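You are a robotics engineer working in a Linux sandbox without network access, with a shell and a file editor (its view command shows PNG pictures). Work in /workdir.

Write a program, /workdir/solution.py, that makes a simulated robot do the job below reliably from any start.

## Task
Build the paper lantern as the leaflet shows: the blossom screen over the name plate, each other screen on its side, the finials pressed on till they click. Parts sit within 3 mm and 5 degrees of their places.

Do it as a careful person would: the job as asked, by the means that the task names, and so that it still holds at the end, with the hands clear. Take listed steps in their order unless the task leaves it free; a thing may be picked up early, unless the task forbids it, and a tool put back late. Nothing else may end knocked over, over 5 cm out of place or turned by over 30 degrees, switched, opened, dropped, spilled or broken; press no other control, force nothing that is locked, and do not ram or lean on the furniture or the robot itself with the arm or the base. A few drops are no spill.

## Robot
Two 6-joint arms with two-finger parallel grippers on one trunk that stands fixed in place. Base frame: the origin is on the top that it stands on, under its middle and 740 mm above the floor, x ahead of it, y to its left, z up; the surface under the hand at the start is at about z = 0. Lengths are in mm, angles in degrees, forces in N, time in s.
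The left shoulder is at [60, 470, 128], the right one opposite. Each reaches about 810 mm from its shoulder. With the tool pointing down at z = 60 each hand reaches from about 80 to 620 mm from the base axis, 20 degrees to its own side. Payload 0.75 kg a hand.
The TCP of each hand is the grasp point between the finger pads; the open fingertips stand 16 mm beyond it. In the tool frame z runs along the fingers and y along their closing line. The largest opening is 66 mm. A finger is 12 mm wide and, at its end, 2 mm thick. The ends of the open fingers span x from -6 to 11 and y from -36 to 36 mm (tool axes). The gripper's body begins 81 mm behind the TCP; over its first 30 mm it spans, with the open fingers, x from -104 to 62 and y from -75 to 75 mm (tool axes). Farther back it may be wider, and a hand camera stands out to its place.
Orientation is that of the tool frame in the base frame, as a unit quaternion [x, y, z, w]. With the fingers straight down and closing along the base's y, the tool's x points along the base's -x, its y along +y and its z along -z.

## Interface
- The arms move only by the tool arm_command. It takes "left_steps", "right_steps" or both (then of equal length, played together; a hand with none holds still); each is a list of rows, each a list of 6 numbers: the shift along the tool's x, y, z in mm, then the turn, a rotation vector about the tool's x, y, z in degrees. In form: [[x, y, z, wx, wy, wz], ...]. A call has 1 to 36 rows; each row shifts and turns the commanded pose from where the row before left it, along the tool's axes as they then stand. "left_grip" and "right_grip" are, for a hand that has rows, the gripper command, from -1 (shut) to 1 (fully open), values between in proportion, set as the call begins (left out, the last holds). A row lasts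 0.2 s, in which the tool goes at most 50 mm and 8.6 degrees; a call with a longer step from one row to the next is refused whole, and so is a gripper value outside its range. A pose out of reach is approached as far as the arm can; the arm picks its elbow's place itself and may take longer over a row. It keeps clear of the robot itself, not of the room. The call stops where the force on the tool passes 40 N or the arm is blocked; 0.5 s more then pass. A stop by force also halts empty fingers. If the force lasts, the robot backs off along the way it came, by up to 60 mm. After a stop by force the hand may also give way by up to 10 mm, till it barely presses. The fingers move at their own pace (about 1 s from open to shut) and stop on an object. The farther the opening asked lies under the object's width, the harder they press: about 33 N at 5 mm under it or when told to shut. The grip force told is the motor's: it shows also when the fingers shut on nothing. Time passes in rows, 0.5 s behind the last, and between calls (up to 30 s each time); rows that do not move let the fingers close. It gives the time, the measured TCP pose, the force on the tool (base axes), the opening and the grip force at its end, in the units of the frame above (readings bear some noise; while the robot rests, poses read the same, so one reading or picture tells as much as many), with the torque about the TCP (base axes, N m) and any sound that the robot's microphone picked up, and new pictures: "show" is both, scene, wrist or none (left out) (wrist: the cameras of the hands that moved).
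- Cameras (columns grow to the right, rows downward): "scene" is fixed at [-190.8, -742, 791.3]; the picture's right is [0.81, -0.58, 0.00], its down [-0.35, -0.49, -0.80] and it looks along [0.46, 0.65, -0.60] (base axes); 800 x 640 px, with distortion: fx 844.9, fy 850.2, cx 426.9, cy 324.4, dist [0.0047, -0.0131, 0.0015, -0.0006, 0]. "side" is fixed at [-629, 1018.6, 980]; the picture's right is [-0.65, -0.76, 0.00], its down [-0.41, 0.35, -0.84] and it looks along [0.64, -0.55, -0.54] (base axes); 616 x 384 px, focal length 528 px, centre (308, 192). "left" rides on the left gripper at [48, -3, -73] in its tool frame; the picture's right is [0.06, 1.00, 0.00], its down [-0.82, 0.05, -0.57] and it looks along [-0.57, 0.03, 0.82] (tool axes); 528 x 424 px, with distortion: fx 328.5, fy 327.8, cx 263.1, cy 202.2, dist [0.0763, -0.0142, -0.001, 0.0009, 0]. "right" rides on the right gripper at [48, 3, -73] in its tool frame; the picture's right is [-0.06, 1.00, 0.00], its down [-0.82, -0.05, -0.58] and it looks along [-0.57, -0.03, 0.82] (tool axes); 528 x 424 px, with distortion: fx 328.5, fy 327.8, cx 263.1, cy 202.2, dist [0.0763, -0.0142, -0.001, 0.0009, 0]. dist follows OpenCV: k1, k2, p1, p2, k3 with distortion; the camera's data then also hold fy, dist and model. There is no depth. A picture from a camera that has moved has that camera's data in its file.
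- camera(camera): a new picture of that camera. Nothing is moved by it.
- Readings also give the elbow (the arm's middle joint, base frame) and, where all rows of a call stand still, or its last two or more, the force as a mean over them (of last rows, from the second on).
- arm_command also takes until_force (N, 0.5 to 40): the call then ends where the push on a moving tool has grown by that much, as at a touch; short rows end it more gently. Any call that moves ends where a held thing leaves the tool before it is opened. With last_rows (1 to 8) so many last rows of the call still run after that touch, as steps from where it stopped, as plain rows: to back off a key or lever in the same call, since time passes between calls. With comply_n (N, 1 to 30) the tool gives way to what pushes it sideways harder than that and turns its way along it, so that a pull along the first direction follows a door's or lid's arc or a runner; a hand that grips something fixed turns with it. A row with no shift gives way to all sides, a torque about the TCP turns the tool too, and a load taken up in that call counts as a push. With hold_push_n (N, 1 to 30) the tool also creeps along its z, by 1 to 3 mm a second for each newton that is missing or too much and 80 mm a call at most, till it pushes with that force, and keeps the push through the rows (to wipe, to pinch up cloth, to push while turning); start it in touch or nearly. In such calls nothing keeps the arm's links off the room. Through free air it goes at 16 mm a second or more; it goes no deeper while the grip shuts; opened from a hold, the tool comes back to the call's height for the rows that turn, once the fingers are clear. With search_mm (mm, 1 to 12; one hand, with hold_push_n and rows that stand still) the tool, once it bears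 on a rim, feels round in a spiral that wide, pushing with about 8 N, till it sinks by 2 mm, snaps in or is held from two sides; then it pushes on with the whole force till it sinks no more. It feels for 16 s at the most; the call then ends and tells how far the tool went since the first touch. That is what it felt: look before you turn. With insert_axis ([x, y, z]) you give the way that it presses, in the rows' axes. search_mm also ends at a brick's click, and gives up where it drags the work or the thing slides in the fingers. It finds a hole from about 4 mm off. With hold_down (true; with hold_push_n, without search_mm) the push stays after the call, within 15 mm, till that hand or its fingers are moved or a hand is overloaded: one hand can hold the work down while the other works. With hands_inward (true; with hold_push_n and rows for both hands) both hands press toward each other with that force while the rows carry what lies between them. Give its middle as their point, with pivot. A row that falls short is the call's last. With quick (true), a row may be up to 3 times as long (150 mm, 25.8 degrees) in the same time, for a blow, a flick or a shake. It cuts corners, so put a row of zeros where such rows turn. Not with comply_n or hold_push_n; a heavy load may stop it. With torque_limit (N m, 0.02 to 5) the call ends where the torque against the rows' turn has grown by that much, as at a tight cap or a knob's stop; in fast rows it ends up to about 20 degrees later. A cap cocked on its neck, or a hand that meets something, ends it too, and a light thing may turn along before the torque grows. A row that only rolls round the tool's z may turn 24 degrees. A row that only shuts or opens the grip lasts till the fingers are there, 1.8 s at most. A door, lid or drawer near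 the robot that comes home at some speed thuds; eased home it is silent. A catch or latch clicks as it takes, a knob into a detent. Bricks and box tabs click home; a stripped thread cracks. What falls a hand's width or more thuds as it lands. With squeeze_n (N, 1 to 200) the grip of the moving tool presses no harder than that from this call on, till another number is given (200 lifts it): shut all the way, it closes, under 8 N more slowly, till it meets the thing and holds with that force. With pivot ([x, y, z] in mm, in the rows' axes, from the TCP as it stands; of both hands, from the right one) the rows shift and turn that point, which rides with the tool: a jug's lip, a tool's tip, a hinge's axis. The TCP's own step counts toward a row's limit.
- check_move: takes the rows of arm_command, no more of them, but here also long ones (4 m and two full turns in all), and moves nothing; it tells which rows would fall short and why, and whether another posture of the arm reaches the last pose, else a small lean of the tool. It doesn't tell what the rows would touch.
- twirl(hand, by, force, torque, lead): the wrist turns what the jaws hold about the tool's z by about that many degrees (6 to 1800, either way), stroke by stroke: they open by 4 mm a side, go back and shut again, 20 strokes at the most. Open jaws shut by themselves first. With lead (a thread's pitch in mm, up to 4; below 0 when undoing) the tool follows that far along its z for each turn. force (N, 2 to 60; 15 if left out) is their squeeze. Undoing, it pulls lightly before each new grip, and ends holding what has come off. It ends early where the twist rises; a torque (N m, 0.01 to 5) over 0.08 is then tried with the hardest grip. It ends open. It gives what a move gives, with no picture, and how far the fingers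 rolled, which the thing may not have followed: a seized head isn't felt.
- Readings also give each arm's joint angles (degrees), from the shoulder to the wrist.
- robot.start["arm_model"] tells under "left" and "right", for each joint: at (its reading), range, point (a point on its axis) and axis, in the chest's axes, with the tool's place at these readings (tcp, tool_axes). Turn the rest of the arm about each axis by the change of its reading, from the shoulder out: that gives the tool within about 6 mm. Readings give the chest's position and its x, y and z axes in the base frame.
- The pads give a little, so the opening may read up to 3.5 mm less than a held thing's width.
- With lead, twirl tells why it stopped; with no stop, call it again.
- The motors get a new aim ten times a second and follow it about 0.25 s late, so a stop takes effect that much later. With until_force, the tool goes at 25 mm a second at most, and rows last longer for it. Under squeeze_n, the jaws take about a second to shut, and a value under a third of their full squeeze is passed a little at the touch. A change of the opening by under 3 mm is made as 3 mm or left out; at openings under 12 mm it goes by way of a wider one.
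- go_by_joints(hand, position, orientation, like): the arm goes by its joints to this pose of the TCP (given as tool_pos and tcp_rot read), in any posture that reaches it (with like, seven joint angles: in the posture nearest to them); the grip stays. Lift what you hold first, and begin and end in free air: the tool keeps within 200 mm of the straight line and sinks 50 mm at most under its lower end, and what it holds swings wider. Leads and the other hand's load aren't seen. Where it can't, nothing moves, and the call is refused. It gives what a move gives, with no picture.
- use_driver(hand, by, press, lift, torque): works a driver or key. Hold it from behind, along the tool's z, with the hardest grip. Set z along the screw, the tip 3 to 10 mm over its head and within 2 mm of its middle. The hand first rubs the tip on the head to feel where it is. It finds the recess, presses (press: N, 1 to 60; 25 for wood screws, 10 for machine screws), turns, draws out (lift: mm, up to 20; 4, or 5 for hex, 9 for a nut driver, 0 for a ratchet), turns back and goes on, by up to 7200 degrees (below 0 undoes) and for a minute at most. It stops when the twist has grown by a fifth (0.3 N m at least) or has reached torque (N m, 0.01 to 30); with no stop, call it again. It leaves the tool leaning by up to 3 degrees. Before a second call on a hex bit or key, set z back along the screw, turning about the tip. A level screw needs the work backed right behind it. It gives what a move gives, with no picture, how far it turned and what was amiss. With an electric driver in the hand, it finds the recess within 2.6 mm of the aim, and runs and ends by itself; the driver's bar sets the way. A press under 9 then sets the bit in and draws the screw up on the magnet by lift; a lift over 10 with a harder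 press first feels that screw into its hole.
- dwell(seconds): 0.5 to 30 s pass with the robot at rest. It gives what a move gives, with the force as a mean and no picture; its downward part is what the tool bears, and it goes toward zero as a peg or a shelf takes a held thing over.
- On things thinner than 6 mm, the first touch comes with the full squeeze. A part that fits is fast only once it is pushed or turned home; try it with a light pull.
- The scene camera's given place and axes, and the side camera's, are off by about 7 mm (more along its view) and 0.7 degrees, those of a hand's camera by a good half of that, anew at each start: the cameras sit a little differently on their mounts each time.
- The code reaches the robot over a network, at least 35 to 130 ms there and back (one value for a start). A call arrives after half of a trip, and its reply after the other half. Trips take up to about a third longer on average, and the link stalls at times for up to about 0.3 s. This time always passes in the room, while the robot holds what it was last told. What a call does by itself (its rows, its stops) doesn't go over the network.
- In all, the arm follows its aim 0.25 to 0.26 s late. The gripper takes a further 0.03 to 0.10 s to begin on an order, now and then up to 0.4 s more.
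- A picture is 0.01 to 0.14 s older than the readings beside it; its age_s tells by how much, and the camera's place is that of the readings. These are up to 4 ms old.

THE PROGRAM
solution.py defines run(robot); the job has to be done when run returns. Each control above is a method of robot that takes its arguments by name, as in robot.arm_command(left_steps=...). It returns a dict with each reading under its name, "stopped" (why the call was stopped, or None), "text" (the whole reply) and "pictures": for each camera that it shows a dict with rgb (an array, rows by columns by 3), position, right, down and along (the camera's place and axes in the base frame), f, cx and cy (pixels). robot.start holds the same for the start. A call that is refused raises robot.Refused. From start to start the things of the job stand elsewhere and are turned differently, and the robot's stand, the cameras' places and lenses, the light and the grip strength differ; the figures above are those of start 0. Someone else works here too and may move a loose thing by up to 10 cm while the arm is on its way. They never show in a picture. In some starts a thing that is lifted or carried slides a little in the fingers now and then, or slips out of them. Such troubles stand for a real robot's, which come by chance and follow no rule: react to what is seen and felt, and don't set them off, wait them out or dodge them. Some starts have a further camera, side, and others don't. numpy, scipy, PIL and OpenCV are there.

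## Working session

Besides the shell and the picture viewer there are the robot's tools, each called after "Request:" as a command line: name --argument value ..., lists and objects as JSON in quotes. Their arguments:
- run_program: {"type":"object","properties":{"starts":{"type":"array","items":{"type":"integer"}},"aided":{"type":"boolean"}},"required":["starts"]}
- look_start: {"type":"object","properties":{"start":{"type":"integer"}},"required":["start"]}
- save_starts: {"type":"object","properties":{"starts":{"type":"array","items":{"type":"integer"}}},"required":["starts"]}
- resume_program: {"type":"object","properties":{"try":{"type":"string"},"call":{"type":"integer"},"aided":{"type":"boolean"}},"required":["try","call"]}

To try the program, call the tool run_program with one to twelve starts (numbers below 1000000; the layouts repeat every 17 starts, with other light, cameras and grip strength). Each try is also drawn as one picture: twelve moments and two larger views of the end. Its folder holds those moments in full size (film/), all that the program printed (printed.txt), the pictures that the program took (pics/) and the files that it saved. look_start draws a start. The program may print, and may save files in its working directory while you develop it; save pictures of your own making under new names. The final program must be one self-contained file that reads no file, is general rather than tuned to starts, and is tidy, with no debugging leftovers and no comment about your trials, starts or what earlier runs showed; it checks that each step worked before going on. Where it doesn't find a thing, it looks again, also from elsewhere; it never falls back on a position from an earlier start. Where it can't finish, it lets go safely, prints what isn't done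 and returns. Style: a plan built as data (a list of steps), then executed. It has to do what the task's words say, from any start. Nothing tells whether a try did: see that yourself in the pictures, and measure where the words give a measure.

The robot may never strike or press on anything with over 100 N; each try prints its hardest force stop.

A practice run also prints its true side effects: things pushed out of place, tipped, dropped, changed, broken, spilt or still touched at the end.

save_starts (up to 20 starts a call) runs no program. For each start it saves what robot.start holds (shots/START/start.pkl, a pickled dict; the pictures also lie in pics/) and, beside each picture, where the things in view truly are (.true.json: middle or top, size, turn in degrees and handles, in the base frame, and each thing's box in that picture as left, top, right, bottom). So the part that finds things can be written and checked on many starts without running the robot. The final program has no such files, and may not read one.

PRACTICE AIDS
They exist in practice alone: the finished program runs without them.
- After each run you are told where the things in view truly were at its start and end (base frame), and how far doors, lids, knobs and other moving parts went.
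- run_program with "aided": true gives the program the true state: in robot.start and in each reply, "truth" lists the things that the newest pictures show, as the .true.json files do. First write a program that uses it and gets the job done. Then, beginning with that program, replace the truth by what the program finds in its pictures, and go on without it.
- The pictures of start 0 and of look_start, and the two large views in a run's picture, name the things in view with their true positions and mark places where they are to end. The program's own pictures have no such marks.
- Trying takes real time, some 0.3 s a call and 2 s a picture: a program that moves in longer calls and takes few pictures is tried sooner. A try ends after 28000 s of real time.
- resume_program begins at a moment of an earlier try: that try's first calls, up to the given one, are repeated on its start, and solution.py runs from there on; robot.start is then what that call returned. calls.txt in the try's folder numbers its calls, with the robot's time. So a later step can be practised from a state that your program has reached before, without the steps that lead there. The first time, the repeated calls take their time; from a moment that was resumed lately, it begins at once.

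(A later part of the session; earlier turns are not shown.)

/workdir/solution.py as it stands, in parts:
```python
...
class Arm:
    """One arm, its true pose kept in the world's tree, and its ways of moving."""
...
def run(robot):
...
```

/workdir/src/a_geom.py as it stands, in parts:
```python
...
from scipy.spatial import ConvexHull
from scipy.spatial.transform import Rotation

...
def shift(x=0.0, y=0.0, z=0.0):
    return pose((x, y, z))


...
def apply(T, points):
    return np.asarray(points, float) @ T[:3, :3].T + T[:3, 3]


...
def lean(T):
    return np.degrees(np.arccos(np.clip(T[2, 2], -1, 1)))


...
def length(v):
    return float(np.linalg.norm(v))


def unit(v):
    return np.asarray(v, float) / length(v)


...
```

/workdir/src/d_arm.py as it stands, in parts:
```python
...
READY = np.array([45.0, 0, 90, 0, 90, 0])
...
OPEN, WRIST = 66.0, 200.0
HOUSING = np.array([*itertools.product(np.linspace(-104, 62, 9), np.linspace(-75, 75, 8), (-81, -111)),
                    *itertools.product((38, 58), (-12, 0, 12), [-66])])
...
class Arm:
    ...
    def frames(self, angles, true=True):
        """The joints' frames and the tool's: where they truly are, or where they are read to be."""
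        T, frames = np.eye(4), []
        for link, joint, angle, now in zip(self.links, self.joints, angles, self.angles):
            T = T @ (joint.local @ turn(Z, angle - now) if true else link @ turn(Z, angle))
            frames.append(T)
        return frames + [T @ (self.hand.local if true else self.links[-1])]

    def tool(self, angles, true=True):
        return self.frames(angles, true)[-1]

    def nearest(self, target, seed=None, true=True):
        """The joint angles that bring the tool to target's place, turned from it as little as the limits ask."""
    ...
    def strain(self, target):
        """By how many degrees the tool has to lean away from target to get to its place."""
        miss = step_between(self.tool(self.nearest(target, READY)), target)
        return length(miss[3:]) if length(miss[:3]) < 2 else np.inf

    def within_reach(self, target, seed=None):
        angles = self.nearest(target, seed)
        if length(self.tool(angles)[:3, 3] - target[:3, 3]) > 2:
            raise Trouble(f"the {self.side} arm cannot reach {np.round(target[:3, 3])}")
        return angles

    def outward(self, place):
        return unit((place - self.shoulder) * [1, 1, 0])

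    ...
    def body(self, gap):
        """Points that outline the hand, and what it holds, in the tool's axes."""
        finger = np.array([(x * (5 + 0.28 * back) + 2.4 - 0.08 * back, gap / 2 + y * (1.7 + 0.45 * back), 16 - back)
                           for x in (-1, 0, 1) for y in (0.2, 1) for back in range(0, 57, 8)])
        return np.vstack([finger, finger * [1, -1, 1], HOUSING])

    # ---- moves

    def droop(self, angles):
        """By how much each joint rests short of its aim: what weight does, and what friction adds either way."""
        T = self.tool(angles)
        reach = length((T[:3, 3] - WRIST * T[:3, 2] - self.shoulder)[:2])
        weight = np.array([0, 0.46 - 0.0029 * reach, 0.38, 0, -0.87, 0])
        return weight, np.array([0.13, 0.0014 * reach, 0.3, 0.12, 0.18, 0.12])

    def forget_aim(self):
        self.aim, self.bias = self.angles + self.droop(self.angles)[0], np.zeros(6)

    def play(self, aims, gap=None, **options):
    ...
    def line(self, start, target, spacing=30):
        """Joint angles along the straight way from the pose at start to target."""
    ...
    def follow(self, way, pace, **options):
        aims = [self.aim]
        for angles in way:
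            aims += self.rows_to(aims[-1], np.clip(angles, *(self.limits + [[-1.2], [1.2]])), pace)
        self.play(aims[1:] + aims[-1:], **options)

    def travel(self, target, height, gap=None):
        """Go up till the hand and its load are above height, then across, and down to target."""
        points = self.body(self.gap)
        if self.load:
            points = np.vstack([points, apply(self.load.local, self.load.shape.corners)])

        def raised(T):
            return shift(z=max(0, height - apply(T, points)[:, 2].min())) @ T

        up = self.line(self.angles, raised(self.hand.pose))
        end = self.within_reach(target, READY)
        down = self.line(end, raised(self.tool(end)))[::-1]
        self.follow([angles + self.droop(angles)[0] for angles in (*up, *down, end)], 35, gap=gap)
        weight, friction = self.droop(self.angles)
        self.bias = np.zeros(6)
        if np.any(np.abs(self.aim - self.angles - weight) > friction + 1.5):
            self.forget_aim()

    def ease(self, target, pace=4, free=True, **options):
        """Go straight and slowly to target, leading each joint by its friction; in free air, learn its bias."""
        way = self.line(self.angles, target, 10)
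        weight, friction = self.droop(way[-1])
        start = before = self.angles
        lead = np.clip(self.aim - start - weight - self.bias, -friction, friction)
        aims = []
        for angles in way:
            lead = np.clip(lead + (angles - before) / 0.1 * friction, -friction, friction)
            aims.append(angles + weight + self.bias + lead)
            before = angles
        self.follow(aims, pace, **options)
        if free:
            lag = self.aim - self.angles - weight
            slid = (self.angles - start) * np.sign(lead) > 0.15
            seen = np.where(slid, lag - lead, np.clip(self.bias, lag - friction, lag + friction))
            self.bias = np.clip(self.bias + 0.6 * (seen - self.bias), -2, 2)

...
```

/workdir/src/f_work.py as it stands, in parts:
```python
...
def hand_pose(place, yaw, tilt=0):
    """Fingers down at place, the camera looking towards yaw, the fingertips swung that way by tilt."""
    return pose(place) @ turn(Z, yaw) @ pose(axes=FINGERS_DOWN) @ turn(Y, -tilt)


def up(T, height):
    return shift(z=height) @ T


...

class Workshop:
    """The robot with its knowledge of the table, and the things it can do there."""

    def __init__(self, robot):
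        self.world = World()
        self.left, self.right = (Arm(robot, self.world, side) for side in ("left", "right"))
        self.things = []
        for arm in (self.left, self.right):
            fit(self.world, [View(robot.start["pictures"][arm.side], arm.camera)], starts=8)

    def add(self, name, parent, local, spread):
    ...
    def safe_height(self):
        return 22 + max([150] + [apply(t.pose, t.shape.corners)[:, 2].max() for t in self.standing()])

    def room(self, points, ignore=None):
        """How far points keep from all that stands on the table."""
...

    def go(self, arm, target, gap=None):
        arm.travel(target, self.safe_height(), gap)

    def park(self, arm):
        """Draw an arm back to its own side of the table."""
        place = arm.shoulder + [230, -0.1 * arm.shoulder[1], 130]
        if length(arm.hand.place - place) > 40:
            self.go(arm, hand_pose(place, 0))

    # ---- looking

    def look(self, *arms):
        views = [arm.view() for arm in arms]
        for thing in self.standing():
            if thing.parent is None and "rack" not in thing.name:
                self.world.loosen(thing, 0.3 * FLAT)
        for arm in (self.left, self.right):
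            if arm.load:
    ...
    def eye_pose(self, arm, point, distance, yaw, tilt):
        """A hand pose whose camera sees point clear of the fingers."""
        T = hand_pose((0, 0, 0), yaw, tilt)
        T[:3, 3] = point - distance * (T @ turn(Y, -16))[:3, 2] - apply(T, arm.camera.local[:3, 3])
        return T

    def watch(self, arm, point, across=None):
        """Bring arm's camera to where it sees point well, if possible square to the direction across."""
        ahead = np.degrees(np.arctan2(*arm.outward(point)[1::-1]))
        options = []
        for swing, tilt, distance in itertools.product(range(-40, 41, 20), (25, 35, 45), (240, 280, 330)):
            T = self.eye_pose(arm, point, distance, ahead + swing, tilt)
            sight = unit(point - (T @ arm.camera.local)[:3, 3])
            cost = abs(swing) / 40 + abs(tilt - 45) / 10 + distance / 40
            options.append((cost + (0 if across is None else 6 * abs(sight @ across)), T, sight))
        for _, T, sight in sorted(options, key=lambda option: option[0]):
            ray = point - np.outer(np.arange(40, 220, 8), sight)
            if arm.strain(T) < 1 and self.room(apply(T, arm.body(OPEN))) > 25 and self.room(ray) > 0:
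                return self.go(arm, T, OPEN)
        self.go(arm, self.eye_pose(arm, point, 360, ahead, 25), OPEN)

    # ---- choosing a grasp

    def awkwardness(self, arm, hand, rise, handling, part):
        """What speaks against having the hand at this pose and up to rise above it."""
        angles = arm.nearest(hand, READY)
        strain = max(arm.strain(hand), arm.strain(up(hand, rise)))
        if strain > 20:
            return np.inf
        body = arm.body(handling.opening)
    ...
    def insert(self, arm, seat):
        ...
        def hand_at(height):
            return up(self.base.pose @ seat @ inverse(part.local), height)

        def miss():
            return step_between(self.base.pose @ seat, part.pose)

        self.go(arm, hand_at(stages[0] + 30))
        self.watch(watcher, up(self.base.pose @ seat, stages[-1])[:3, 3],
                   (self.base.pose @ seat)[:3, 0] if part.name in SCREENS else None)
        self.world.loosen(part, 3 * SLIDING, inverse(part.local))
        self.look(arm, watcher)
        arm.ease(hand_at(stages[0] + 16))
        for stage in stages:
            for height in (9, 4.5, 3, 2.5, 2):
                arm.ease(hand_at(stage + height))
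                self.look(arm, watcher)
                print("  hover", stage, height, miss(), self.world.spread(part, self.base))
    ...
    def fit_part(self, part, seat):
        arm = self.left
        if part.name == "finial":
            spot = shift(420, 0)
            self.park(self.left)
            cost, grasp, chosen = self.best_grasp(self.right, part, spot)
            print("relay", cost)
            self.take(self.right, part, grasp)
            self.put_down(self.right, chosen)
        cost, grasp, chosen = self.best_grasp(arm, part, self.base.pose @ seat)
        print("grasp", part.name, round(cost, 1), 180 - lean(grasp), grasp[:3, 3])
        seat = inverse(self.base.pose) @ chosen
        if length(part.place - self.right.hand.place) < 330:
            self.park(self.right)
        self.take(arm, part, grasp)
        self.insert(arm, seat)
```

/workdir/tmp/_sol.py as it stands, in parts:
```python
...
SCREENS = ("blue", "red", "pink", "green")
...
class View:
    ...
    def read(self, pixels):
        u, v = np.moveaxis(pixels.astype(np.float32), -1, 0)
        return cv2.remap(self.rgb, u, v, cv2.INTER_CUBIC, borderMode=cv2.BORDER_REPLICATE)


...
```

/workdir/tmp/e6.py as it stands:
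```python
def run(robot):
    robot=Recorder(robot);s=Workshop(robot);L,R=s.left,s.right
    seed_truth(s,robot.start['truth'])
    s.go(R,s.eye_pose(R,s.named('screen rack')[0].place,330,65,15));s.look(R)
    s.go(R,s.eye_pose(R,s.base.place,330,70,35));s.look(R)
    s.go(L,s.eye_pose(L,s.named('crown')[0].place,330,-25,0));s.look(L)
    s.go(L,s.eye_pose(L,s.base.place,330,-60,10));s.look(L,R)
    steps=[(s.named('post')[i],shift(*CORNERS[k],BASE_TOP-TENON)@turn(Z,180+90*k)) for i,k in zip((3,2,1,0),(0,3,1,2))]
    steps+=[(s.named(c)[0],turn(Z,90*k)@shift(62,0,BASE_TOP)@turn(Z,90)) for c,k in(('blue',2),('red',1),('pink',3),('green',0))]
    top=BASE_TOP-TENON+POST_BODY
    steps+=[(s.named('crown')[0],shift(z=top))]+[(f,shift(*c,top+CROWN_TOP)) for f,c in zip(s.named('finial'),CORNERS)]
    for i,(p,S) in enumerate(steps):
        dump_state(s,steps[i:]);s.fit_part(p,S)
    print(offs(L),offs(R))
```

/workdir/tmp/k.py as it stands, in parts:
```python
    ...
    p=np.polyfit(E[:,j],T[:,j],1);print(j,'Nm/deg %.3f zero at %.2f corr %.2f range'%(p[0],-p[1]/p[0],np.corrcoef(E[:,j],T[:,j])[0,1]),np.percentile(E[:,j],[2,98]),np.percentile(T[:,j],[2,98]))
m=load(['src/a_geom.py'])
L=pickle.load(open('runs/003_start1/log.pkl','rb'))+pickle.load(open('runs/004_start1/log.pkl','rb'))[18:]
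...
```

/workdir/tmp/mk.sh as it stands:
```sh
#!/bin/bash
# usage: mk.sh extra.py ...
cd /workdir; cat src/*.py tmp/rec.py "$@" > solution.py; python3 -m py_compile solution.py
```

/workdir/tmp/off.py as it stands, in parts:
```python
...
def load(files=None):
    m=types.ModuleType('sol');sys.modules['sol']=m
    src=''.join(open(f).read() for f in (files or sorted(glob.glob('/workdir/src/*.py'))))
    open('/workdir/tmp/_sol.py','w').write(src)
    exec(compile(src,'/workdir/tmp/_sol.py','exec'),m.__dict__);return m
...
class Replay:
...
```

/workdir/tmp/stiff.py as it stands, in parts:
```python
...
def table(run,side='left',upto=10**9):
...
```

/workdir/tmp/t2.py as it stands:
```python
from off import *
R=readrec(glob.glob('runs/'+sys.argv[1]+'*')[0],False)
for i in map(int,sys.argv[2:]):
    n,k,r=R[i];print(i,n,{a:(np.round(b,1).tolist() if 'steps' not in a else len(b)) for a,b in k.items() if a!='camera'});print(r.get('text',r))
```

View /workdir/runs/014_start1/film.png

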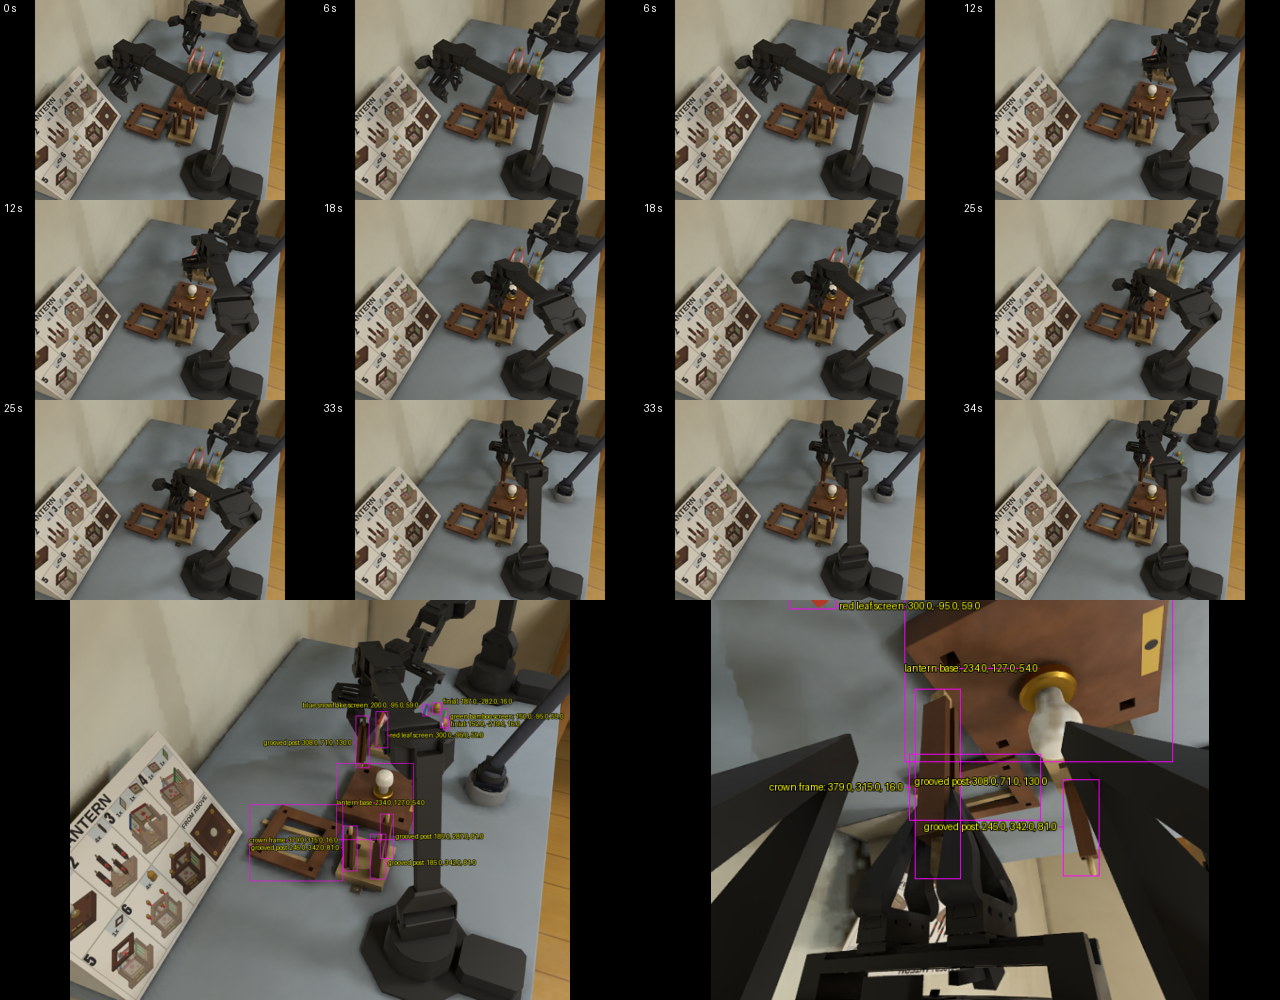

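```bash
cd /workdir && python3 - <<'E'
import re
p='src/d_arm.py';s=open(p).read()
old=s[s.index("    def travel(self"):s.index("    def ease(self")]
new='''    def route(self, target, height):
        """Joint angles that lead up till the hand and its load are above height, across, and down to target."""
        points = self.outline()

        def raised(T):
            return shift(z=max(0, height - apply(T, points)[:, 2].min())) @ T

        end = self.within_reach(target, READY)
        rise = self.line(self.angles, raised(self.hand.pose))
        fall = self.line(end, raised(self.tool(end)))[::-1]
        across = np.linspace(rise[-1], fall[0], int(np.abs(fall[0] - rise[-1])[:3].max() / 6) + 2)[1:-1]
        return [*rise, *(self.nearest(raised(self.tool(angles)), angles) for angles in across), *fall, end]

    def travel(self, way, gap=None):
        self.follow([angles + self.droop(angles)[0] for angles in way], 35, gap=gap)
        weight, friction = self.droop(self.angles)
        self.bias = np.zeros(6)
        if np.any(np.abs(self.aim - self.angles - weight) > friction + 1.5):
            self.forget_aim()

'''
s=s.replace(old,new)
s=s.replace('''        return np.vstack([finger, finger * [1, -1, 1], HOUSING])
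''','''        return np.vstack([finger, finger * [1, -1, 1], HOUSING])

    def outline(self):
        held = [apply(self.load.local, self.load.shape.corners)] if self.load else []
        return np.vstack([self.body(self.gap), *held])

    def balls(self, angles):
        """Middles and radii of balls that cover the arm."""
        *joints, T = self.frames(angles)
        spine = [F[:3, 3] for F in (joints[1], joints[2], joints[4])] + [apply(T, (0, 0, -120))]
        links = np.vstack([np.linspace(a, b, 8) for a, b in zip(spine, spine[1:])])
        hand = apply(T, self.outline())
        return np.vstack([links, hand]), np.r_[np.full(len(links), 55), np.full(len(hand), 5)]
''').replace('"""Points that outline the hand, and what it holds, in the tool\'s axes."""','"""Points that outline the hand, in the tool\'s axes."""')
open(p,'w').write(s)
p='src/f_work.py';s=open(p).read()
old=s[s.index("    def go(self"):s.index("    # ---- looking")]
new='''    def apart(self, arm, way, others=None):
        """How far arm keeps from the other arm along a way."""
        other = self.other(arm)
        middles, radii = (np.concatenate(c) for c in zip(*map(other.balls, others or [other.angles])))
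        return min((cdist(own, middles) - size[:, None] - radii).min() for own, size in map(arm.balls, way))

    def go(self, arm, target, gap=None):
        way = arm.route(target, self.safe_height())
        if self.apart(arm, way) < ELBOW_ROOM:
            self.park(self.other(arm))
        arm.travel(way, gap)

    def park(self, arm):
        """Draw an arm back to its own side of the table."""
        place = arm.shoulder + [230, -0.1 * arm.shoulder[1], 130]
        if length(arm.hand.place - place) > 40:
            arm.travel(arm.route(hand_pose(place, 0), self.safe_height()))

'''
s=s.replace(old,new)
old=s[s.index("    def watch(self"):s.index("    # ---- choosing a grasp")]
new='''    def watch(self, arm, point, across=None, drop=0):
        """Bring arm's camera to where it sees point well, if possible square to the direction across.

        The other hand stays free to sink by drop.
        """
        other = self.other(arm)
        others = other.line(other.angles, up(other.hand.pose, -drop), 40) + [other.angles]
        ahead = np.degrees(np.arctan2(*arm.outward(point)[1::-1]))
        options = []
        for swing, tilt, distance in itertools.product(range(-40, 41, 20), (25, 35, 45, 55), (230, 270, 310, 360)):
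            T = self.eye_pose(arm, point, distance, ahead + swing, tilt)
            sight = unit(point - (T @ arm.camera.local)[:3, 3])
            cost = abs(swing) / 40 + abs(tilt - 45) / 10 + distance / 30
            options.append((cost + (0 if across is None else 6 * abs(sight @ across)), T, sight))
        for _, T, sight in sorted(options, key=lambda option: option[0]):
            ray = point - np.outer(np.arange(40, 220, 8), sight)
            if self.room(ray) > 0 and self.room(apply(T, arm.body(OPEN))) > 25 and arm.strain(T) < 1:
                way = arm.route(T, self.safe_height())
                if min(self.apart(arm, way[-1:], others), self.apart(arm, way)) > ELBOW_ROOM:
                    print("watch", np.round(T[:3, 3]), round(180 - lean(T)), round(length(T[:3, 3] - point)))
                    return arm.travel(way, OPEN)
        print("NO WATCH")

'''
s=s.replace(old,new)
s=s.replace("if part.name in SCREENS else None)","if part.name in SCREENS else None, stages[0] + 30)")
s=s.replace('''        if length(part.place - self.right.hand.place) < 330:
            self.park(self.right)
''','')
s=s.replace('''

class Workshop:''','''ELBOW_ROOM = 25.0                                   # what the arms keep between them


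class Workshop:''')
open(p,'w').write(s)
p='src/a_geom.py';s=open(p).read()
s=s.replace("from scipy.spatial.transform","from scipy.spatial.distance import cdist\nfrom scipy.spatial.transform")
open(p,'w').write(s)
E
tmp/mk.sh tmp/dev.py tmp/e6.py
```

```text
(no output)
```

Request:
run_program --starts '[1]' --aided true

```text
start 1: the program crashed; ended at 480 s after 362 calls; force stops 1, the hardest at 40 N; side effects: an summer is still touched; picture: runs/015_start1/film.png
truly, at the start (base frame, mm): lantern base middle [234.0, 127.0, 54.0], turned -90.0 degrees; grooved post middle [185.0, 342.0, 81.0], turned -90.0 degrees; grooved post middle [245.0, 342.0, 81.0], turned 0.0 degrees; grooved post middle [185.0, 287.0, 81.0], turned -90.0 degrees; grooved post middle [245.0, 287.0, 81.0], turned 180.0 degrees; pink blossom screen middle [250.0, -95.0, 59.0], turned -90.0 degrees; green bamboo screen middle [150.0, -95.0, 59.0], turned -90.0 degrees; red leaf screen middle [300.0, -95.0, 59.0], turned -90.0 degrees; blue snowflake screen middle [200.0, -95.0, 59.0], turned -90.0 degrees; crown frame middle [379.0, 315.0, 16.0], turned -93.0 degrees; finial middle [152.0, -219.0, 16.0], turned 174.0 degrees; finial middle [187.0, -282.0, 16.0], turned 174.0 degrees; finial middle [318.0, -196.0, 16.0], turned -179.0 degrees; finial middle [298.0, -292.0, 16.0], turned -167.0 degrees; lantern leaflet middle [606.0, 540.0, 133.0], turned -89.0 degrees
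truly, at the end (base frame, mm): lantern base middle [234.0, 127.0, 54.0], turned -90.0 degrees; grooved post middle [172.0, 190.0, 93.0], turned -90.0 degrees; grooved post middle [296.0, 189.0, 93.0], turned 180.0 degrees; grooved post middle [171.0, 66.0, 93.0], turned 0.0 degrees; grooved post middle [295.0, 61.0, 93.0], turned 90.0 degrees; pink blossom screen middle [171.0, 128.0, 88.0], turned -90.0 degrees; green bamboo screen middle [233.0, 66.0, 199.0], turned 179.0 degrees; red leaf screen middle [296.0, 128.0, 88.0], turned -90.0 degrees; blue snowflake screen middle [233.0, 189.0, 88.0], turned -1.0 degrees; crown frame middle [379.0, 315.0, 16.0], turned -93.0 degrees; finial middle [152.0, -219.0, 16.0], turned 174.0 degrees; finial middle [187.0, -282.0, 16.0], turned 174.0 degrees; finial middle [298.0, -292.0, 16.0], turned -167.0 degrees
ack:206/0.98 blue:147/0.78 red:7/0.57 pink:189/0.80 green:301/0.71 crown:104/0.80
  hover 111.0 3 [  0.47  -1.8  115.15  -0.17   0.01  -0.19] [0.23 0.25 0.16]
look 349 lr base:30/0.80 post:117/0.59 post:151/0.81 post:54/0.81 screen rack:205/0.99 blue:145/0.79 red:6/0.83 pink:190/0.83 green:312/0.66 crown:103/0.80
  hover 111.0 2.5 [  1.25  -2.27 110.88  -0.5   -0.12  -0.02] [0.22 0.26 0.17]
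look 352 lr base:28/0.86 post:112/0.48 post:152/0.81 post:55/0.82 screen rack:203/0.98 blue:147/0.77 red:8/0.88 pink:190/0.84 green:309/0.72 crown:103/0.79
  hover 111.0 2 [  2.05  -3.77 111.54  -0.92  -0.14  -0.23] [0.22 0.25 0.16]
look 355 lr base:30/0.87 post:112/0.55 post:126/0.75 post:54/0.78 screen rack:207/0.98 blue:148/0.79 red:7/0.71 pink:193/0.84 green:307/0.61 crown:102/0.77
  down 104.0 [  1.48  -2.49 111.03   0.72   0.01  -0.13] [ 3.6 -5.   6.2]
look 358 lr base:31/0.81 post:125/0.68 post:144/0.51 post:48/0.29 screen rack:229/0.99 blue:128/0.73 red:7/0.43 pink:178/0.80 green:260/0.30 crown:100/0.78
  down 60 [-0.43  1.7  94.13  3.79  0.79  0.28] [ 1.   2.3 31.9]
look 361 lr base:53/0.75 post:106/0.51 post:76/0.57 post:74/0.50 screen rack:266/0.98 blue:89/0.73 pink:103/0.58 green:268/0.24 crown:99/0.79
  down 20 [-0.83  4.3  56.41  4.31  1.43 -0.13] [-1.5  3.2 32.1]
Traceback (most recent call last):
  File "solution.py", line 1126, in run
    dump_state(s,steps[i:]);s.fit_part(p,S)
                            ~~~~~~~~~~^^^^^
  File "solution.py", line 1050, in fit_part
    self.insert(arm, seat)
    ~~~~~~~~~~~^^^^^^^^^^^
  File "solution.py", line 1008, in insert
    arm.ease(hand_at(height), free=False)
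    ~~~~~~~~^^^^^^^^^^^^^^^^^^^^^^^^^^^^^
  File "solution.py", line 770, in ease
    self.follow(aims, pace, **options)
    ~~~~~~~~~~~^^^^^^^^^^^^^^^^^^^^^^^
  File "solution.py", line 737, in follow
    self.play(aims[1:] + aims[-1:], **options)
    ~~~~~~~~~^^^^^^^^^^^^^^^^^^^^^^^^^^^^^^^^^
  File "solution.py", line 709, in play
    raise Trouble(f"the {self.side} arm did not get through: {reply['stopped'] or 'out of reach'}")
<run_path>.Trouble: the left arm did not get through: stopped in row 23 (left hand): the force on the tool passed its limit at 40 N (the readings are from after the stop); the commanded pose is now the measured one
```

```bash
cd /workdir && grep -v '^look' runs/015_start1/printed.txt | cut -c1-110 | head -90; tail -32 runs/015_start1/printed.txt | grep '^look' | cut -c1-150
```

```text
grasp post 3.3 0.0 [  0.   0. 108.]
TAKE post [ 0.35  0.63 -0.28 -0.03 -0.14  0.01]
  in hand [-0.03  0.13 -1.43  0.44 -0.61 -0.1 ] 19.1
watch [ 288. -121.  164.] 45 228
  hover 15.0 9 [ 0.75  0.35 22.51 -0.17 -0.05  0.25] [0.18 0.41 0.28]
  hover 15.0 4.5 [ 0.29  0.32 21.27 -0.19  0.07 -0.18] [0.18 0.4  0.26]
  down 8.0 [ 0.13  0.09  9.19 -0.25  0.26 -0.21] [ 1.2 -2.1  1. ]
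  down 0 [ 0.06  0.04  1.82 -0.16  0.19 -0.17] [ 0.1 -2.4  0.8]
SEATED post [ 0.32 -0.17 -0.49 -0.13 -0.24  0.04]
grasp post 4.6 0.0 [  0.   0. 108.]
TAKE post [-0.75  0.11 -0.77 -0.34 -0.18 -0.09]
  in hand [ 0.45 -0.1  -0.74 -0.66  0.05 -0.07] 19.1
watch [ 203. -117.  164.] 45 228
  hover 15.0 9 [-1.09  1.2  25.68  0.25 -0.05 -0.05] [0.18 0.39 0.27]
  hover 15.0 4.5 [-1.07  1.94 15.52 -0.01 -0.16  0.  ] [0.17 0.29 0.26]
  hover 15.0 3 [-0.95  1.61 19.02 -0.   -0.14  0.  ] [0.17 0.34 0.25]
  hover 15.0 2.5 [-0.58  0.69 18.36  0.06 -0.16 -0.  ] [0.17 0.34 0.24]
  hover 15.0 2 [-0.46  0.4  18.44  0.06 -0.14  0.  ] [0.17 0.36 0.24]
  down 8.0 [-0.42  0.37  9.25 -0.17 -0.2   0.01] [-0.3 -0.8  1.2]
  down 0 [-0.26  0.39  1.25 -0.11 -0.21  0.06] [ 0.8 -0.1  1.2]
SEATED post [-0.33  0.27 -0.25  0.07 -0.03  0.02]
grasp post 6.6 0.0 [  0.   0. 108.]
TAKE post [-0.22 -0.07 -0.32 -0.32 -0.1  -0.15]
  in hand [ 0.05  0.01 -0.37 -0.02 -0.15  0.08] 18.7
watch [366.  17. 164.] 45 228
  hover 15.0 9 [-0.22 -1.91 24.98 -0.06  0.44  0.34] [0.17 0.33 0.23]
  hover 15.0 4.5 [ 0.87 -0.77 17.87 -0.14 -0.09 -0.12] [0.17 0.24 0.22]
  hover 15.0 3 [ 0.58 -0.77 17.57 -0.16 -0.04 -0.13] [0.17 0.24 0.21]
  hover 15.0 2.5 [ 0.2  -0.86 17.55 -0.37  0.   -0.14] [0.17 0.24 0.21]
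  down 8.0 [-0.05 -0.54  7.74  0.29  0.38  0.33] [ 1.  -0.9  1.4]
  down 0 [-0.11 -0.47  1.27  0.37  0.38  0.24] [ 1.3 -0.8  2.4]
SEATED post [-0.29 -0.13  0.22  0.19  0.15  0.56]
grasp post 2.4 0.0 [  0.   0. 108.]
TAKE post [-0.62  0.38 -0.96 -0.34  0.06 -0.1 ]
  in hand [-0.34  0.01 -0.2  -0.07 -0.7   0.01] 18.7
watch [211.   8. 164.] 45 228
  hover 15.0 9 [-2.29 -0.57 24.03  0.34  0.23 -0.16] [0.18 0.3  0.23]
  hover 15.0 4.5 [-1.17  0.9  20.29  0.04 -0.08 -0.21] [0.17 0.28 0.23]
  hover 15.0 3 [-0.96 -1.31 17.96 -0.09  0.28  0.36] [0.17 0.29 0.22]
  hover 15.0 2.5 [-0.84 -1.26 15.84 -0.04  0.15 -0.11] [0.17 0.27 0.21]
  hover 15.0 2 [-1.61 -1.56 15.74 -0.11  0.29  0.1 ] [0.17 0.28 0.21]
  down 8.0 [-0.41 -0.34  9.8   0.12 -0.21  0.05] [ 0.3 -0.8  1.3]
  down 0 [-0.24 -0.27  1.28  0.13 -0.22  0.08] [ 0.  -0.1  2.2]
SEATED post [-0.58 -0.33 -0.52  0.03  0.14  0.08]
grasp blue 8.7 10.000000000000028 [-18.    0.  105.6]
TAKE blue [-0.29  0.09 -1.88  0.1  -0.13  0.17]
  in hand [-0.89 -0.13 -0.69 -0.81 -0.07 -0.05] 4.9
watch [251.  61. 215.] 55 149
  hover 134.0 9 [  0.79   0.29 141.44  -0.3   -0.09   0.06] [0.22 0.36 0.17]
  hover 134.0 4.5 [  0.78   0.08 139.88  -0.29  -0.05   0.19] [0.21 0.32 0.16]
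  hover 111.0 9 [ -0.69   0.11 119.96   0.28  -0.09  -0.28] [0.22 0.3  0.16]
  hover 111.0 4.5 [ -0.59   0.31 114.84   0.19  -0.05  -0.11] [0.22 0.28 0.15]
  down 104.0 [ -0.12  -0.42 104.7   -0.    -0.08  -0.15] [ 0.  -2.7  1.3]
  down 60 [-0.1   0.3  60.05 -0.1   0.06 -0.09] [-0.3 -1.4  1.4]
  down 20 [-0.89 -0.27 21.04 -0.36  0.12 -0.04] [0.2 0.2 0.4]
  down 0 [-0.64 -0.25  1.28 -0.36 -0.02 -0.14] [ 0.2 -0.4  2.3]
SEATED blue [-0.57 -0.14  0.99  0.14 -0.12 -0.11]
grasp red 8.3 10.000000000000028 [-28.    0.  105.6]
TAKE red [ 0.51 -0.21  0.46 -0.01  0.28  0.04]
  in hand [-1.15 -0.07 -0.53 -0.5  -0.17 -0.1 ] 4.9
watch [298.  12. 237.] 45 149
  hover 134.0 9 [ -0.76   0.54 141.69  -0.21   0.27   0.21] [0.18 0.64 0.31]
  hover 134.0 4.5 [ -1.1   -0.18 137.1   -0.08   0.11   0.01] [0.17 0.61 0.29]
  hover 134.0 3 [  0.37  -0.16 137.14   0.06  -0.16  -0.07] [0.17 0.6  0.29]
  hover 111.0 9 [ -1.16  -2.45 118.41  -0.22  -0.13  -0.22] [0.13 0.73 0.34]
  hover 111.0 4.5 [ -1.67  -0.65 118.11   0.2   -0.02  -0.09] [0.17 0.74 0.34]
  hover 111.0 3 [ -1.16  -0.36 114.02   0.28  -0.04   0.03] [0.17 0.74 0.34]
  hover 111.0 2.5 [ -1.65  -0.71 112.48   0.11   0.21   0.07] [0.18 0.74 0.36]
  hover 111.0 2 [ -1.67  -0.78 113.12   0.09   0.27   0.04] [0.18 0.74 0.34]
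  down 104.0 [  0.24  -0.2  102.52   0.12  -0.     0.08] [ 0.1 -1.1  0.6]
  down 60 [-0.57 -0.73 58.66  0.12 -0.07 -0.15] [-0.7 -0.5  0.8]
  down 20 [-0.24 -0.3  20.87  0.27 -0.3   0.1 ] [0.5 0.  1.1]
  down 0 [-0.32  0.21  1.38  0.31 -0.26  0.42] [ 0.6 -0.4  6.3]
SEATED red [-0.15 -0.24  0.76  0.02  0.12  0.3 ]
grasp pink 5.1 10.000000000000028 [-28.    0.  105.6]
TAKE pink [-0.09 -0.81 -0.13  0.22 -0.14  0.24]
  in hand [-1.23 -0.06  0.27 -1.43 -0.81  0.02] 4.9
watch [251.  -2. 256.] 45 188
  hover 134.0 9 [ -0.92   0.37 141.05  -0.13   0.28   0.12] [0.21 0.38 0.2 ]
  hover 134.0 4.5 [ -1.46  -0.66 137.71  -0.2    0.4    0.03] [0.2  0.37 0.2 ]
  hover 134.0 3 [  0.09   0.07 136.81   0.35  -0.17   0.04] [0.19 0.36 0.19]
  hover 111.0 9 [ -1.36  -2.7  121.08  -0.19   0.04   0.12] [0.2  0.38 0.21]
  hover 111.0 4.5 [ -0.49  -1.46 114.84  -0.09  -0.11   0.1 ] [0.19 0.38 0.21]
  hover 111.0 3 [ -0.99   0.44 114.46   0.23   0.01   0.11] [0.18 0.37 0.2 ]
  hover 111.0 2.5 [  0.33  -1.26 114.75  -0.03  -0.28  -0.15] [0.18 0.37 0.2 ]
  hover 111.0 2 [ -0.23   0.71 114.37   0.27  -0.12  -0.15] [0.18 0.37 0.2 ]
  down 104.0 [ -2.37  -2.02 101.42  -0.33   0.45  -0.03] [ 0.5 -0.3  1.1]
  down 60 [-4.22 -1.81 58.89 -0.27  0.49  0.17] [ 0.7 -1.   1.2]
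  down 20 [-2.17 -1.64 19.39 -0.13 -0.35  0.16] [ 0.6 -2.2  1.4]
  down 0 [-1.06 -1.8   2.33 -0.25 -1.2   0.14] [0.4 1.2 5.5]
look 352 lr base:28/0.86 post:112/0.48 post:152/0.81 post:55/0.82 screen rack:203/0.98 blue:147/0.77 red:8/0.88 pink:190/0.84 green:309/0.72 crown:103
look 355 lr base:30/0.87 post:112/0.55 post:126/0.75 post:54/0.78 screen rack:207/0.98 blue:148/0.79 red:7/0.71 pink:193/0.84 green:307/0.61 crown:102
look 358 lr base:31/0.81 post:125/0.68 post:144/0.51 post:48/0.29 screen rack:229/0.99 blue:128/0.73 red:7/0.43 pink:178/0.80 green:260/0.30 crown:100
look 361 lr base:53/0.75 post:106/0.51 post:76/0.57 post:74/0.50 screen rack:266/0.98 blue:89/0.73 pink:103/0.58 green:268/0.24 crown:99/0.79
```

```bash
cd /workdir && tail -62 runs/015_start1/printed.txt | head -46 | cut -c1-150; ls runs/015_start1/state*
```

```text
  hover 111.0 2 [ -0.23   0.71 114.37   0.27  -0.12  -0.15] [0.18 0.37 0.2 ]
look 302 lr base:149/0.95 post:56/0.79 post:73/0.77 post:67/0.79 post:155/0.66 screen rack:45/0.93 blue:113/0.92 red:195/0.91 pink:332/0.87 crown:60/0
  down 104.0 [ -2.37  -2.02 101.42  -0.33   0.45  -0.03] [ 0.5 -0.3  1.1]
look 305 lr base:157/0.92 post:90/0.47 post:72/0.56 post:80/0.68 post:145/0.58 screen rack:23/0.83 blue:190/0.23 red:159/0.85 pink:286/0.87 green:6/0.
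  down 60 [-4.22 -1.81 58.89 -0.27  0.49  0.17] [ 0.7 -1.   1.2]
look 308 lr base:95/0.89 post:125/0.26 post:71/0.46 post:113/0.78 post:144/0.34 screen rack:7/0.43 blue:215/0.17 red:98/0.65 pink:164/0.89 green:12/0.
  down 20 [-2.17 -1.64 19.39 -0.13 -0.35  0.16] [ 0.6 -2.2  1.4]
look 311 lr base:39/0.49 post:157/0.25 post:73/0.73 post:148/0.82 post:123/0.20 screen rack:9/0.78 blue:199/0.50 red:78/0.69 pink:122/0.95 green:20/0.
  down 0 [-1.06 -1.8   2.33 -0.25 -1.2   0.14] [0.4 1.2 5.5]
look 315 lr base:150/0.88 post:130/0.58 post:75/0.77 post:148/0.85 post:59/0.66 screen rack:108/0.81 blue:249/0.80 red:111/0.79 pink:108/1.00 green:41
SEATED pink [-0.21 -1.    0.74 -0.33 -0.1   0.26]
grasp green 52.5 18.0 [-28.    0.  105.6]
look 318 l screen rack:222/0.91 green:46/1.00 finial:13/1.00 finial:28/0.96 finial:7/1.00
look 320 l screen rack:233/0.88 green:98/0.86 finial:10/1.00 finial:8/1.00 finial:19/0.89
TAKE green [ 0.63 -0.03  0.62  8.93 -2.27  0.21]
look 326 l screen rack:305/0.79 green:141/0.79 finial:17/0.82
  in hand [-1.86 -0.39  0.9  -3.22  0.43  0.84] 4.9
watch [243. -64. 215.] 55 149
look 330 lr post:117/0.48 post:24/0.67 post:204/0.69 post:56/0.88 screen rack:205/0.98 blue:150/0.80 red:21/0.57 pink:180/0.94 green:358/0.62 crown:10
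look 334 lr base:23/0.83 post rack:6/1.00 post:111/0.51 post:15/0.47 post:155/0.74 post:56/0.75 screen rack:215/0.96 blue:152/0.83 red:21/0.62 pink:20
  hover 134.0 9 [ -3.47   3.59 141.44   1.9    1.1    0.86] [0.21 0.29 0.17]
look 337 lr base:24/0.83 post rack:8/1.00 post:107/0.50 post:7/0.43 post:132/0.79 post:56/0.84 screen rack:204/0.98 blue:158/0.84 red:23/0.70 pink:208
  hover 134.0 4.5 [ -0.5    0.5  136.5    0.86   0.54   0.47] [0.21 0.27 0.18]
look 340 lr base:30/0.83 post:108/0.56 post:147/0.82 post:56/0.80 screen rack:205/0.99 blue:145/0.77 red:12/0.67 pink:194/0.82 green:310/0.70 crown:10
  hover 111.0 9 [ -0.85  -1.37 119.     0.16   0.4    0.16] [0.2  0.26 0.16]
look 343 lr base:31/0.84 post:114/0.56 post:143/0.83 post:49/0.80 screen rack:207/0.97 blue:146/0.79 red:7/0.71 pink:187/0.83 green:304/0.72 crown:104
  hover 111.0 4.5 [ -1.35  -1.26 114.76  -0.03   0.41   0.07] [0.21 0.26 0.16]
look 346 lr base:29/0.83 post:114/0.53 post:146/0.84 post:50/0.80 screen rack:206/0.98 blue:147/0.78 red:7/0.57 pink:189/0.80 green:301/0.71 crown:104
  hover 111.0 3 [  0.47  -1.8  115.15  -0.17   0.01  -0.19] [0.23 0.25 0.16]
look 349 lr base:30/0.80 post:117/0.59 post:151/0.81 post:54/0.81 screen rack:205/0.99 blue:145/0.79 red:6/0.83 pink:190/0.83 green:312/0.66 crown:103
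  hover 111.0 2.5 [  1.25  -2.27 110.88  -0.5   -0.12  -0.02] [0.22 0.26 0.17]
look 352 lr base:28/0.86 post:112/0.48 post:152/0.81 post:55/0.82 screen rack:203/0.98 blue:147/0.77 red:8/0.88 pink:190/0.84 green:309/0.72 crown:103
  hover 111.0 2 [  2.05  -3.77 111.54  -0.92  -0.14  -0.23] [0.22 0.25 0.16]
look 355 lr base:30/0.87 post:112/0.55 post:126/0.75 post:54/0.78 screen rack:207/0.98 blue:148/0.79 red:7/0.71 pink:193/0.84 green:307/0.61 crown:102
  down 104.0 [  1.48  -2.49 111.03   0.72   0.01  -0.13] [ 3.6 -5.   6.2]
look 358 lr base:31/0.81 post:125/0.68 post:144/0.51 post:48/0.29 screen rack:229/0.99 blue:128/0.73 red:7/0.43 pink:178/0.80 green:260/0.30 crown:100
  down 60 [-0.43  1.7  94.13  3.79  0.79  0.28] [ 1.   2.3 31.9]
look 361 lr base:53/0.75 post:106/0.51 post:76/0.57 post:74/0.50 screen rack:266/0.98 blue:89/0.73 pink:103/0.58 green:268/0.24 crown:99/0.79
  down 20 [-0.83  4.3  56.41  4.31  1.43 -0.13] [-1.5  3.2 32.1]
Traceback (most recent call last):
  File "solution.py", line 1126, in run
    dump_state(s,steps[i:]);s.fit_part(p,S)
runs/015_start1/state119.pkl
runs/015_start1/state159.pkl
runs/015_start1/state203.pkl
runs/015_start1/state259.pkl
runs/015_start1/state315.pkl
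runs/015_start1/state41.pkl
runs/015_start1/state81.pkl
runs/015_start1/state9.pkl
```

```bash
cd /workdir && cp solution.py tmp/sol015.py && cat > tmp/t3.py <<'E'
from off import *
m=load(['tmp/sol015.py'])
rows=[]
E0=m.Arm.ease
def ease(s,target,pace=4,free=True,**o):
    a0,aim0,b0=s.angles.copy(),s.aim.copy(),s.bias.copy();want=s.line(s.angles,target,10)[-1]
    E0(s,target,pace,free,**o)
    w,f=s.droop(want)
    rows.append(dict(n=s.robot.count,side=s.side,free=free,a0=a0,aim0=aim0,want=want,a1=s.angles.copy(),aim1=s.aim.copy(),w=w,f=f,b=b0,load=s.load.name if s.load else '',miss=s.hand.place-target[:3,3]))
m.Arm.ease=ease
m.Workshop.look=m._look
m.print=lambda *a,**k:None
m.dump_state=lambda *a:None
class Rc:
    def __init__(s,r): s.r=r;s.start=r.start
    count=property(lambda s:s.r.i)
    def __getattr__(s,n): return getattr(s.r,n)
r=Replay('015');m.Recorder=Rc
t=time.time()
try: m.run(r)
except (Done,m.Trouble) as e: print(e)
print(time.time()-t)
pickle.dump(rows,open('tmp/ease015.pkl','wb'))
E
python3 tmp/t3.py; python3 - <<'E'
import pickle,numpy as np
np.set_printoptions(precision=2,suppress=True,linewidth=200,formatter={'float':lambda x:f'{x:5.2f}'})
R=pickle.load(open('/workdir/tmp/ease015.pkl','rb'))
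for r in R:
    if 270<r['n']<355 and r['load']:
        print(r['n'],'mv',(r['want']-r['a0'])[:5],'err',(r['a1']-r['want'])[:5],'lag',(r['aim1']-r['a1']-r['w'])[:5],'b',r['b'][[0,1,2,4]],r['miss'])
print(R[-1]['f'])
E
```

```text
the left arm did not get through: stopped in row 23 (left hand): the force on the tool passed its limit at 40 N (the readings are from after the stop); the commanded pose is now the measured one
55.28573226928711
275 mv [ 0.15 -1.88  4.55 -0.02 -4.25] err [-0.25  0.81 -0.23  0.13  0.30] lag [ 0.38 -1.23  0.53 -0.25 -0.48] b [ 0.00  0.00  0.00  0.00] [ 1.65 -1.40 -3.60]
276 mv [ 0.24 -1.02  1.78 -0.13 -1.63] err [-0.19  0.32  0.00  0.07 -0.07] lag [ 0.48 -1.22  0.44 -0.27 -0.29] b [ 0.15 -0.48  0.14 -0.18] [ 1.24 -0.73 -1.85]
279 mv [ 0.13 -0.26  0.82 -0.02 -0.90] err [-0.13  0.30 -0.21  0.15  0.32] lag [ 0.53 -1.40  0.64 -0.37 -0.64] b [ 0.27 -0.68  0.14 -0.13] [ 0.34 -0.17 -0.73]
282 mv [ 0.02 -0.17  0.39 -0.04 -0.68] err [ 0.23 -0.03  0.06 -0.35 -0.30] lag [ 0.22 -1.25  0.50  0.06 -0.21] b [ 0.35 -0.86  0.26 -0.33] [ 0.19 -0.72 -0.16]
285 mv [-0.26 -0.05  3.25  0.32 -2.90] err [ 0.13 -0.15 -0.14  0.14  0.33] lag [-0.05 -1.11  0.66 -0.01 -0.66] b [ 0.21 -0.84  0.22 -0.15] [-1.58  0.46  1.42]
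288 mv [-0.24  0.26  0.81 -0.09 -1.16] err [-0.03 -0.10  0.23  0.20 -0.25] lag [ 0.04 -0.23  0.38 -0.26 -0.28] b [ 0.13 -0.75  0.30 -0.35] [-0.46 -0.14 -0.60]
291 mv [-0.11  0.26 -0.12 -0.10 -0.05] err [-0.02  0.01 -0.19 -0.18  0.13] lag [ 0.04 -0.28  0.06 -0.05 -0.45] b [ 0.15 -0.69  0.17 -0.20] [ 0.74  0.09  0.90]
294 mv [-0.09  0.21 -0.02  0.25 -0.10] err [-0.02 -0.09 -0.14  0.04 -0.02] lag [ 0.05 -0.18  0.12  0.08 -0.40] b [ 0.15 -0.70  0.28 -0.24] [ 0.14 -0.31  1.31]
297 mv [-0.08  0.25  0.02 -0.15 -0.03] err [-0.12 -0.06 -0.14 -0.08 -0.13] lag [ 0.14 -0.16  0.29 -0.07 -0.29] b [ 0.15 -0.64  0.37 -0.24] [ 1.18 -0.39  1.22]
300 mv [-0.04  0.11  1.86  0.21 -1.77] err [-0.11  0.01  0.36  0.22 -0.00] lag [ 0.20 -0.20  0.31 -0.08 -0.34] b [ 0.22 -0.61  0.37 -0.16] [-0.54  0.95 -2.13]
303 mv [-0.04  0.51  7.51  0.02 -8.53] err [-0.14 -0.26  0.38  0.13  0.29] lag [ 0.24  0.08  0.29 -0.13 -0.63] b [ 0.22 -0.61  0.37 -0.16] [-0.72  2.65 -0.87]
306 mv [ 0.02  1.83  5.81  0.22 -8.16] err [-0.11 -0.27  0.25  0.11  0.32] lag [ 0.23  0.08  0.42  0.03 -0.66] b [ 0.22 -0.61  0.37 -0.16] [-0.72  2.27 -0.04]
309 mv [ 0.10  1.85  1.86 -0.13 -3.43] err [-0.23 -0.73  0.53  0.31  0.05] lag [ 0.46  0.55  0.14 -0.32 -0.39] b [ 0.22 -0.61  0.37 -0.16] [-0.80  2.87  1.36]
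325 mv [ 0.00 -1.23 -3.82 -0.72  4.86] err [-0.09  0.36  0.39  0.13 -0.18] lag [ 0.35 -1.21 -0.84 -0.04  0.21] b [ 0.13 -0.17 -0.15 -0.15] [ 0.34  0.99 -5.60]
331 mv [ 0.07 -0.53  2.94  0.26  0.25] err [ 0.06  1.17 -1.19  0.02  0.62] lag [ 0.07 -1.84  1.49  0.10 -0.44] b [ 0.00  0.00  0.00  0.00] [ 1.13 -1.94 -3.91]
332 mv [ 0.06 -0.75  2.02 -0.35 -0.62] err [-0.00  0.57 -1.02 -0.02  0.26] lag [ 0.13 -1.95  2.04 -0.12 -0.81] b [ 0.00 -0.70  0.72 -0.37] [ 1.22 -1.36 -0.10]
335 mv [ 0.16  0.41  0.11  0.12  0.39] err [ 0.06  0.12  0.14  0.05 -0.04] lag [ 0.07 -0.48  1.23  0.06 -0.31] b [ 0.00 -1.04  1.33 -0.53] [-0.46 -0.42 -1.49]
338 mv [ 0.08 -0.44  4.31 -0.59 -2.61] err [ 0.03 -0.56  1.02 -0.17 -0.82] lag [ 0.07 -1.25  0.52  0.01  0.14] b [-0.03 -1.12  1.25 -0.50] [-0.30  0.43 -0.55]
341 mv [ 0.04  0.49 -0.01  0.23 -0.11] err [ 0.05 -0.08  0.13 -0.19 -0.26] lag [ 0.04 -0.01  0.20  0.37  0.24] b [-0.03 -0.78  0.63 -0.01] [ 0.26 -0.34 -0.22]
344 mv [ 0.01  0.34 -0.30  0.40  0.14] err [ 0.07  0.32 -0.72  0.20  0.55] lag [ 0.03 -0.36  0.97  0.10 -0.22] b [-0.03 -0.73  0.55  0.15] [-0.77 -0.36  1.14]
347 mv [-0.01  0.12  0.13  0.09 -0.42] err [ 0.17 -0.00  0.59  0.17 -0.27] lag [-0.09 -0.23  0.47  0.00 -0.10] b [-0.03 -0.92  0.98 -0.18] [-1.87 -0.63 -2.52]
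350 mv [-0.09  0.24 -0.89  0.20  0.16] err [ 0.16  0.16  0.09  0.03  0.37] lag [-0.28 -0.40  0.24  0.05 -0.22] b [-0.13 -0.92  0.63 -0.02] [-1.69  0.47 -1.38]
353 mv [-0.22 -0.66  2.53  0.05 -2.63] err [ 0.03 -1.30  0.59  0.06 -0.44] lag [-0.30 -0.41  0.29 -0.01  0.01] b [-0.14 -1.02  0.58 -0.25] [-1.95  1.99  7.36]
[ 0.13  0.68  0.30  0.12  0.18  0.12]
```

```bash
cd /workdir && cat tmp/mo.py; python3 tmp/mo.py 015 0.6 2 o326_left.jpg o330_right.jpg o346_left.jpg o346_right.jpg; python3 tmp/t2.py 015 327 331 332 | grep -E "^[0-9]|left_(ft|tor|joint|tool)"
```

```text
import sys,cv2,numpy as np,glob
# mo.py dir scale ncols names...
d=glob.glob('/workdir/runs/'+sys.argv[1]+'*')[0];sc=float(sys.argv[2]);nc=int(sys.argv[3]);ims=[]
for n in sys.argv[4:]:
    n,*crop=n.split(':')
    f=sorted(glob.glob(d+'/'+n+'*'))[0];im=cv2.imread(f)
    if crop:
        x,y,w,h=map(int,crop[0].split(','));im=im[y:y+h,x:x+w]
    im=cv2.resize(im,None,fx=sc,fy=sc,interpolation=cv2.INTER_AREA if sc<1 else cv2.INTER_CUBIC);cv2.putText(im,f.split('/')[-1][:-4],(5,im.shape[0]-6),0,.5,(0,255,255),1);ims.append(im)
H=max(i.shape[0] for i in ims);W=max(i.shape[1] for i in ims)
ims=[np.pad(i,((0,H-i.shape[0]),(0,W-i.shape[1]),(0,0))) for i in ims]
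while len(ims)%nc: ims.append(ims[0]*0)
cv2.imwrite('/workdir/tmp/a.png',np.vstack([np.hstack(ims[i:i+nc]) for i in range(0,len(ims),nc)]))
327 arm_command {'left_steps': 20}
left_tool_pos: [265.8, 60.9, 294.1]
left_ft_force: [0.0, -0.4, -1.4]
left_torque: [-0.08, -0.09, 0.03]
left_joint angles: [56.8, 33.2, 0.0, 29.2, 18.0, 123.6, -106.8]
331 arm_command {'left_steps': 5}
left_tool_pos: [263.3, 65.1, 283.4]
left_ft_force: [4.8, -7.1, 3.5]
left_torque: [0.06, 0.06, -0.05]
left_joint angles: [56.8, 32.7, 0.0, 32.6, 18.0, 123.7, -108.5]
332 arm_command {'left_steps': 3}
left_tool_pos: [263.4, 65.6, 280.2]
left_ft_force: [4.4, -6.3, 3.6]
left_torque: [0.07, 0.07, -0.02]
left_joint angles: [56.9, 32.6, 0.0, 33.6, 17.6, 123.4, -108.9]
```

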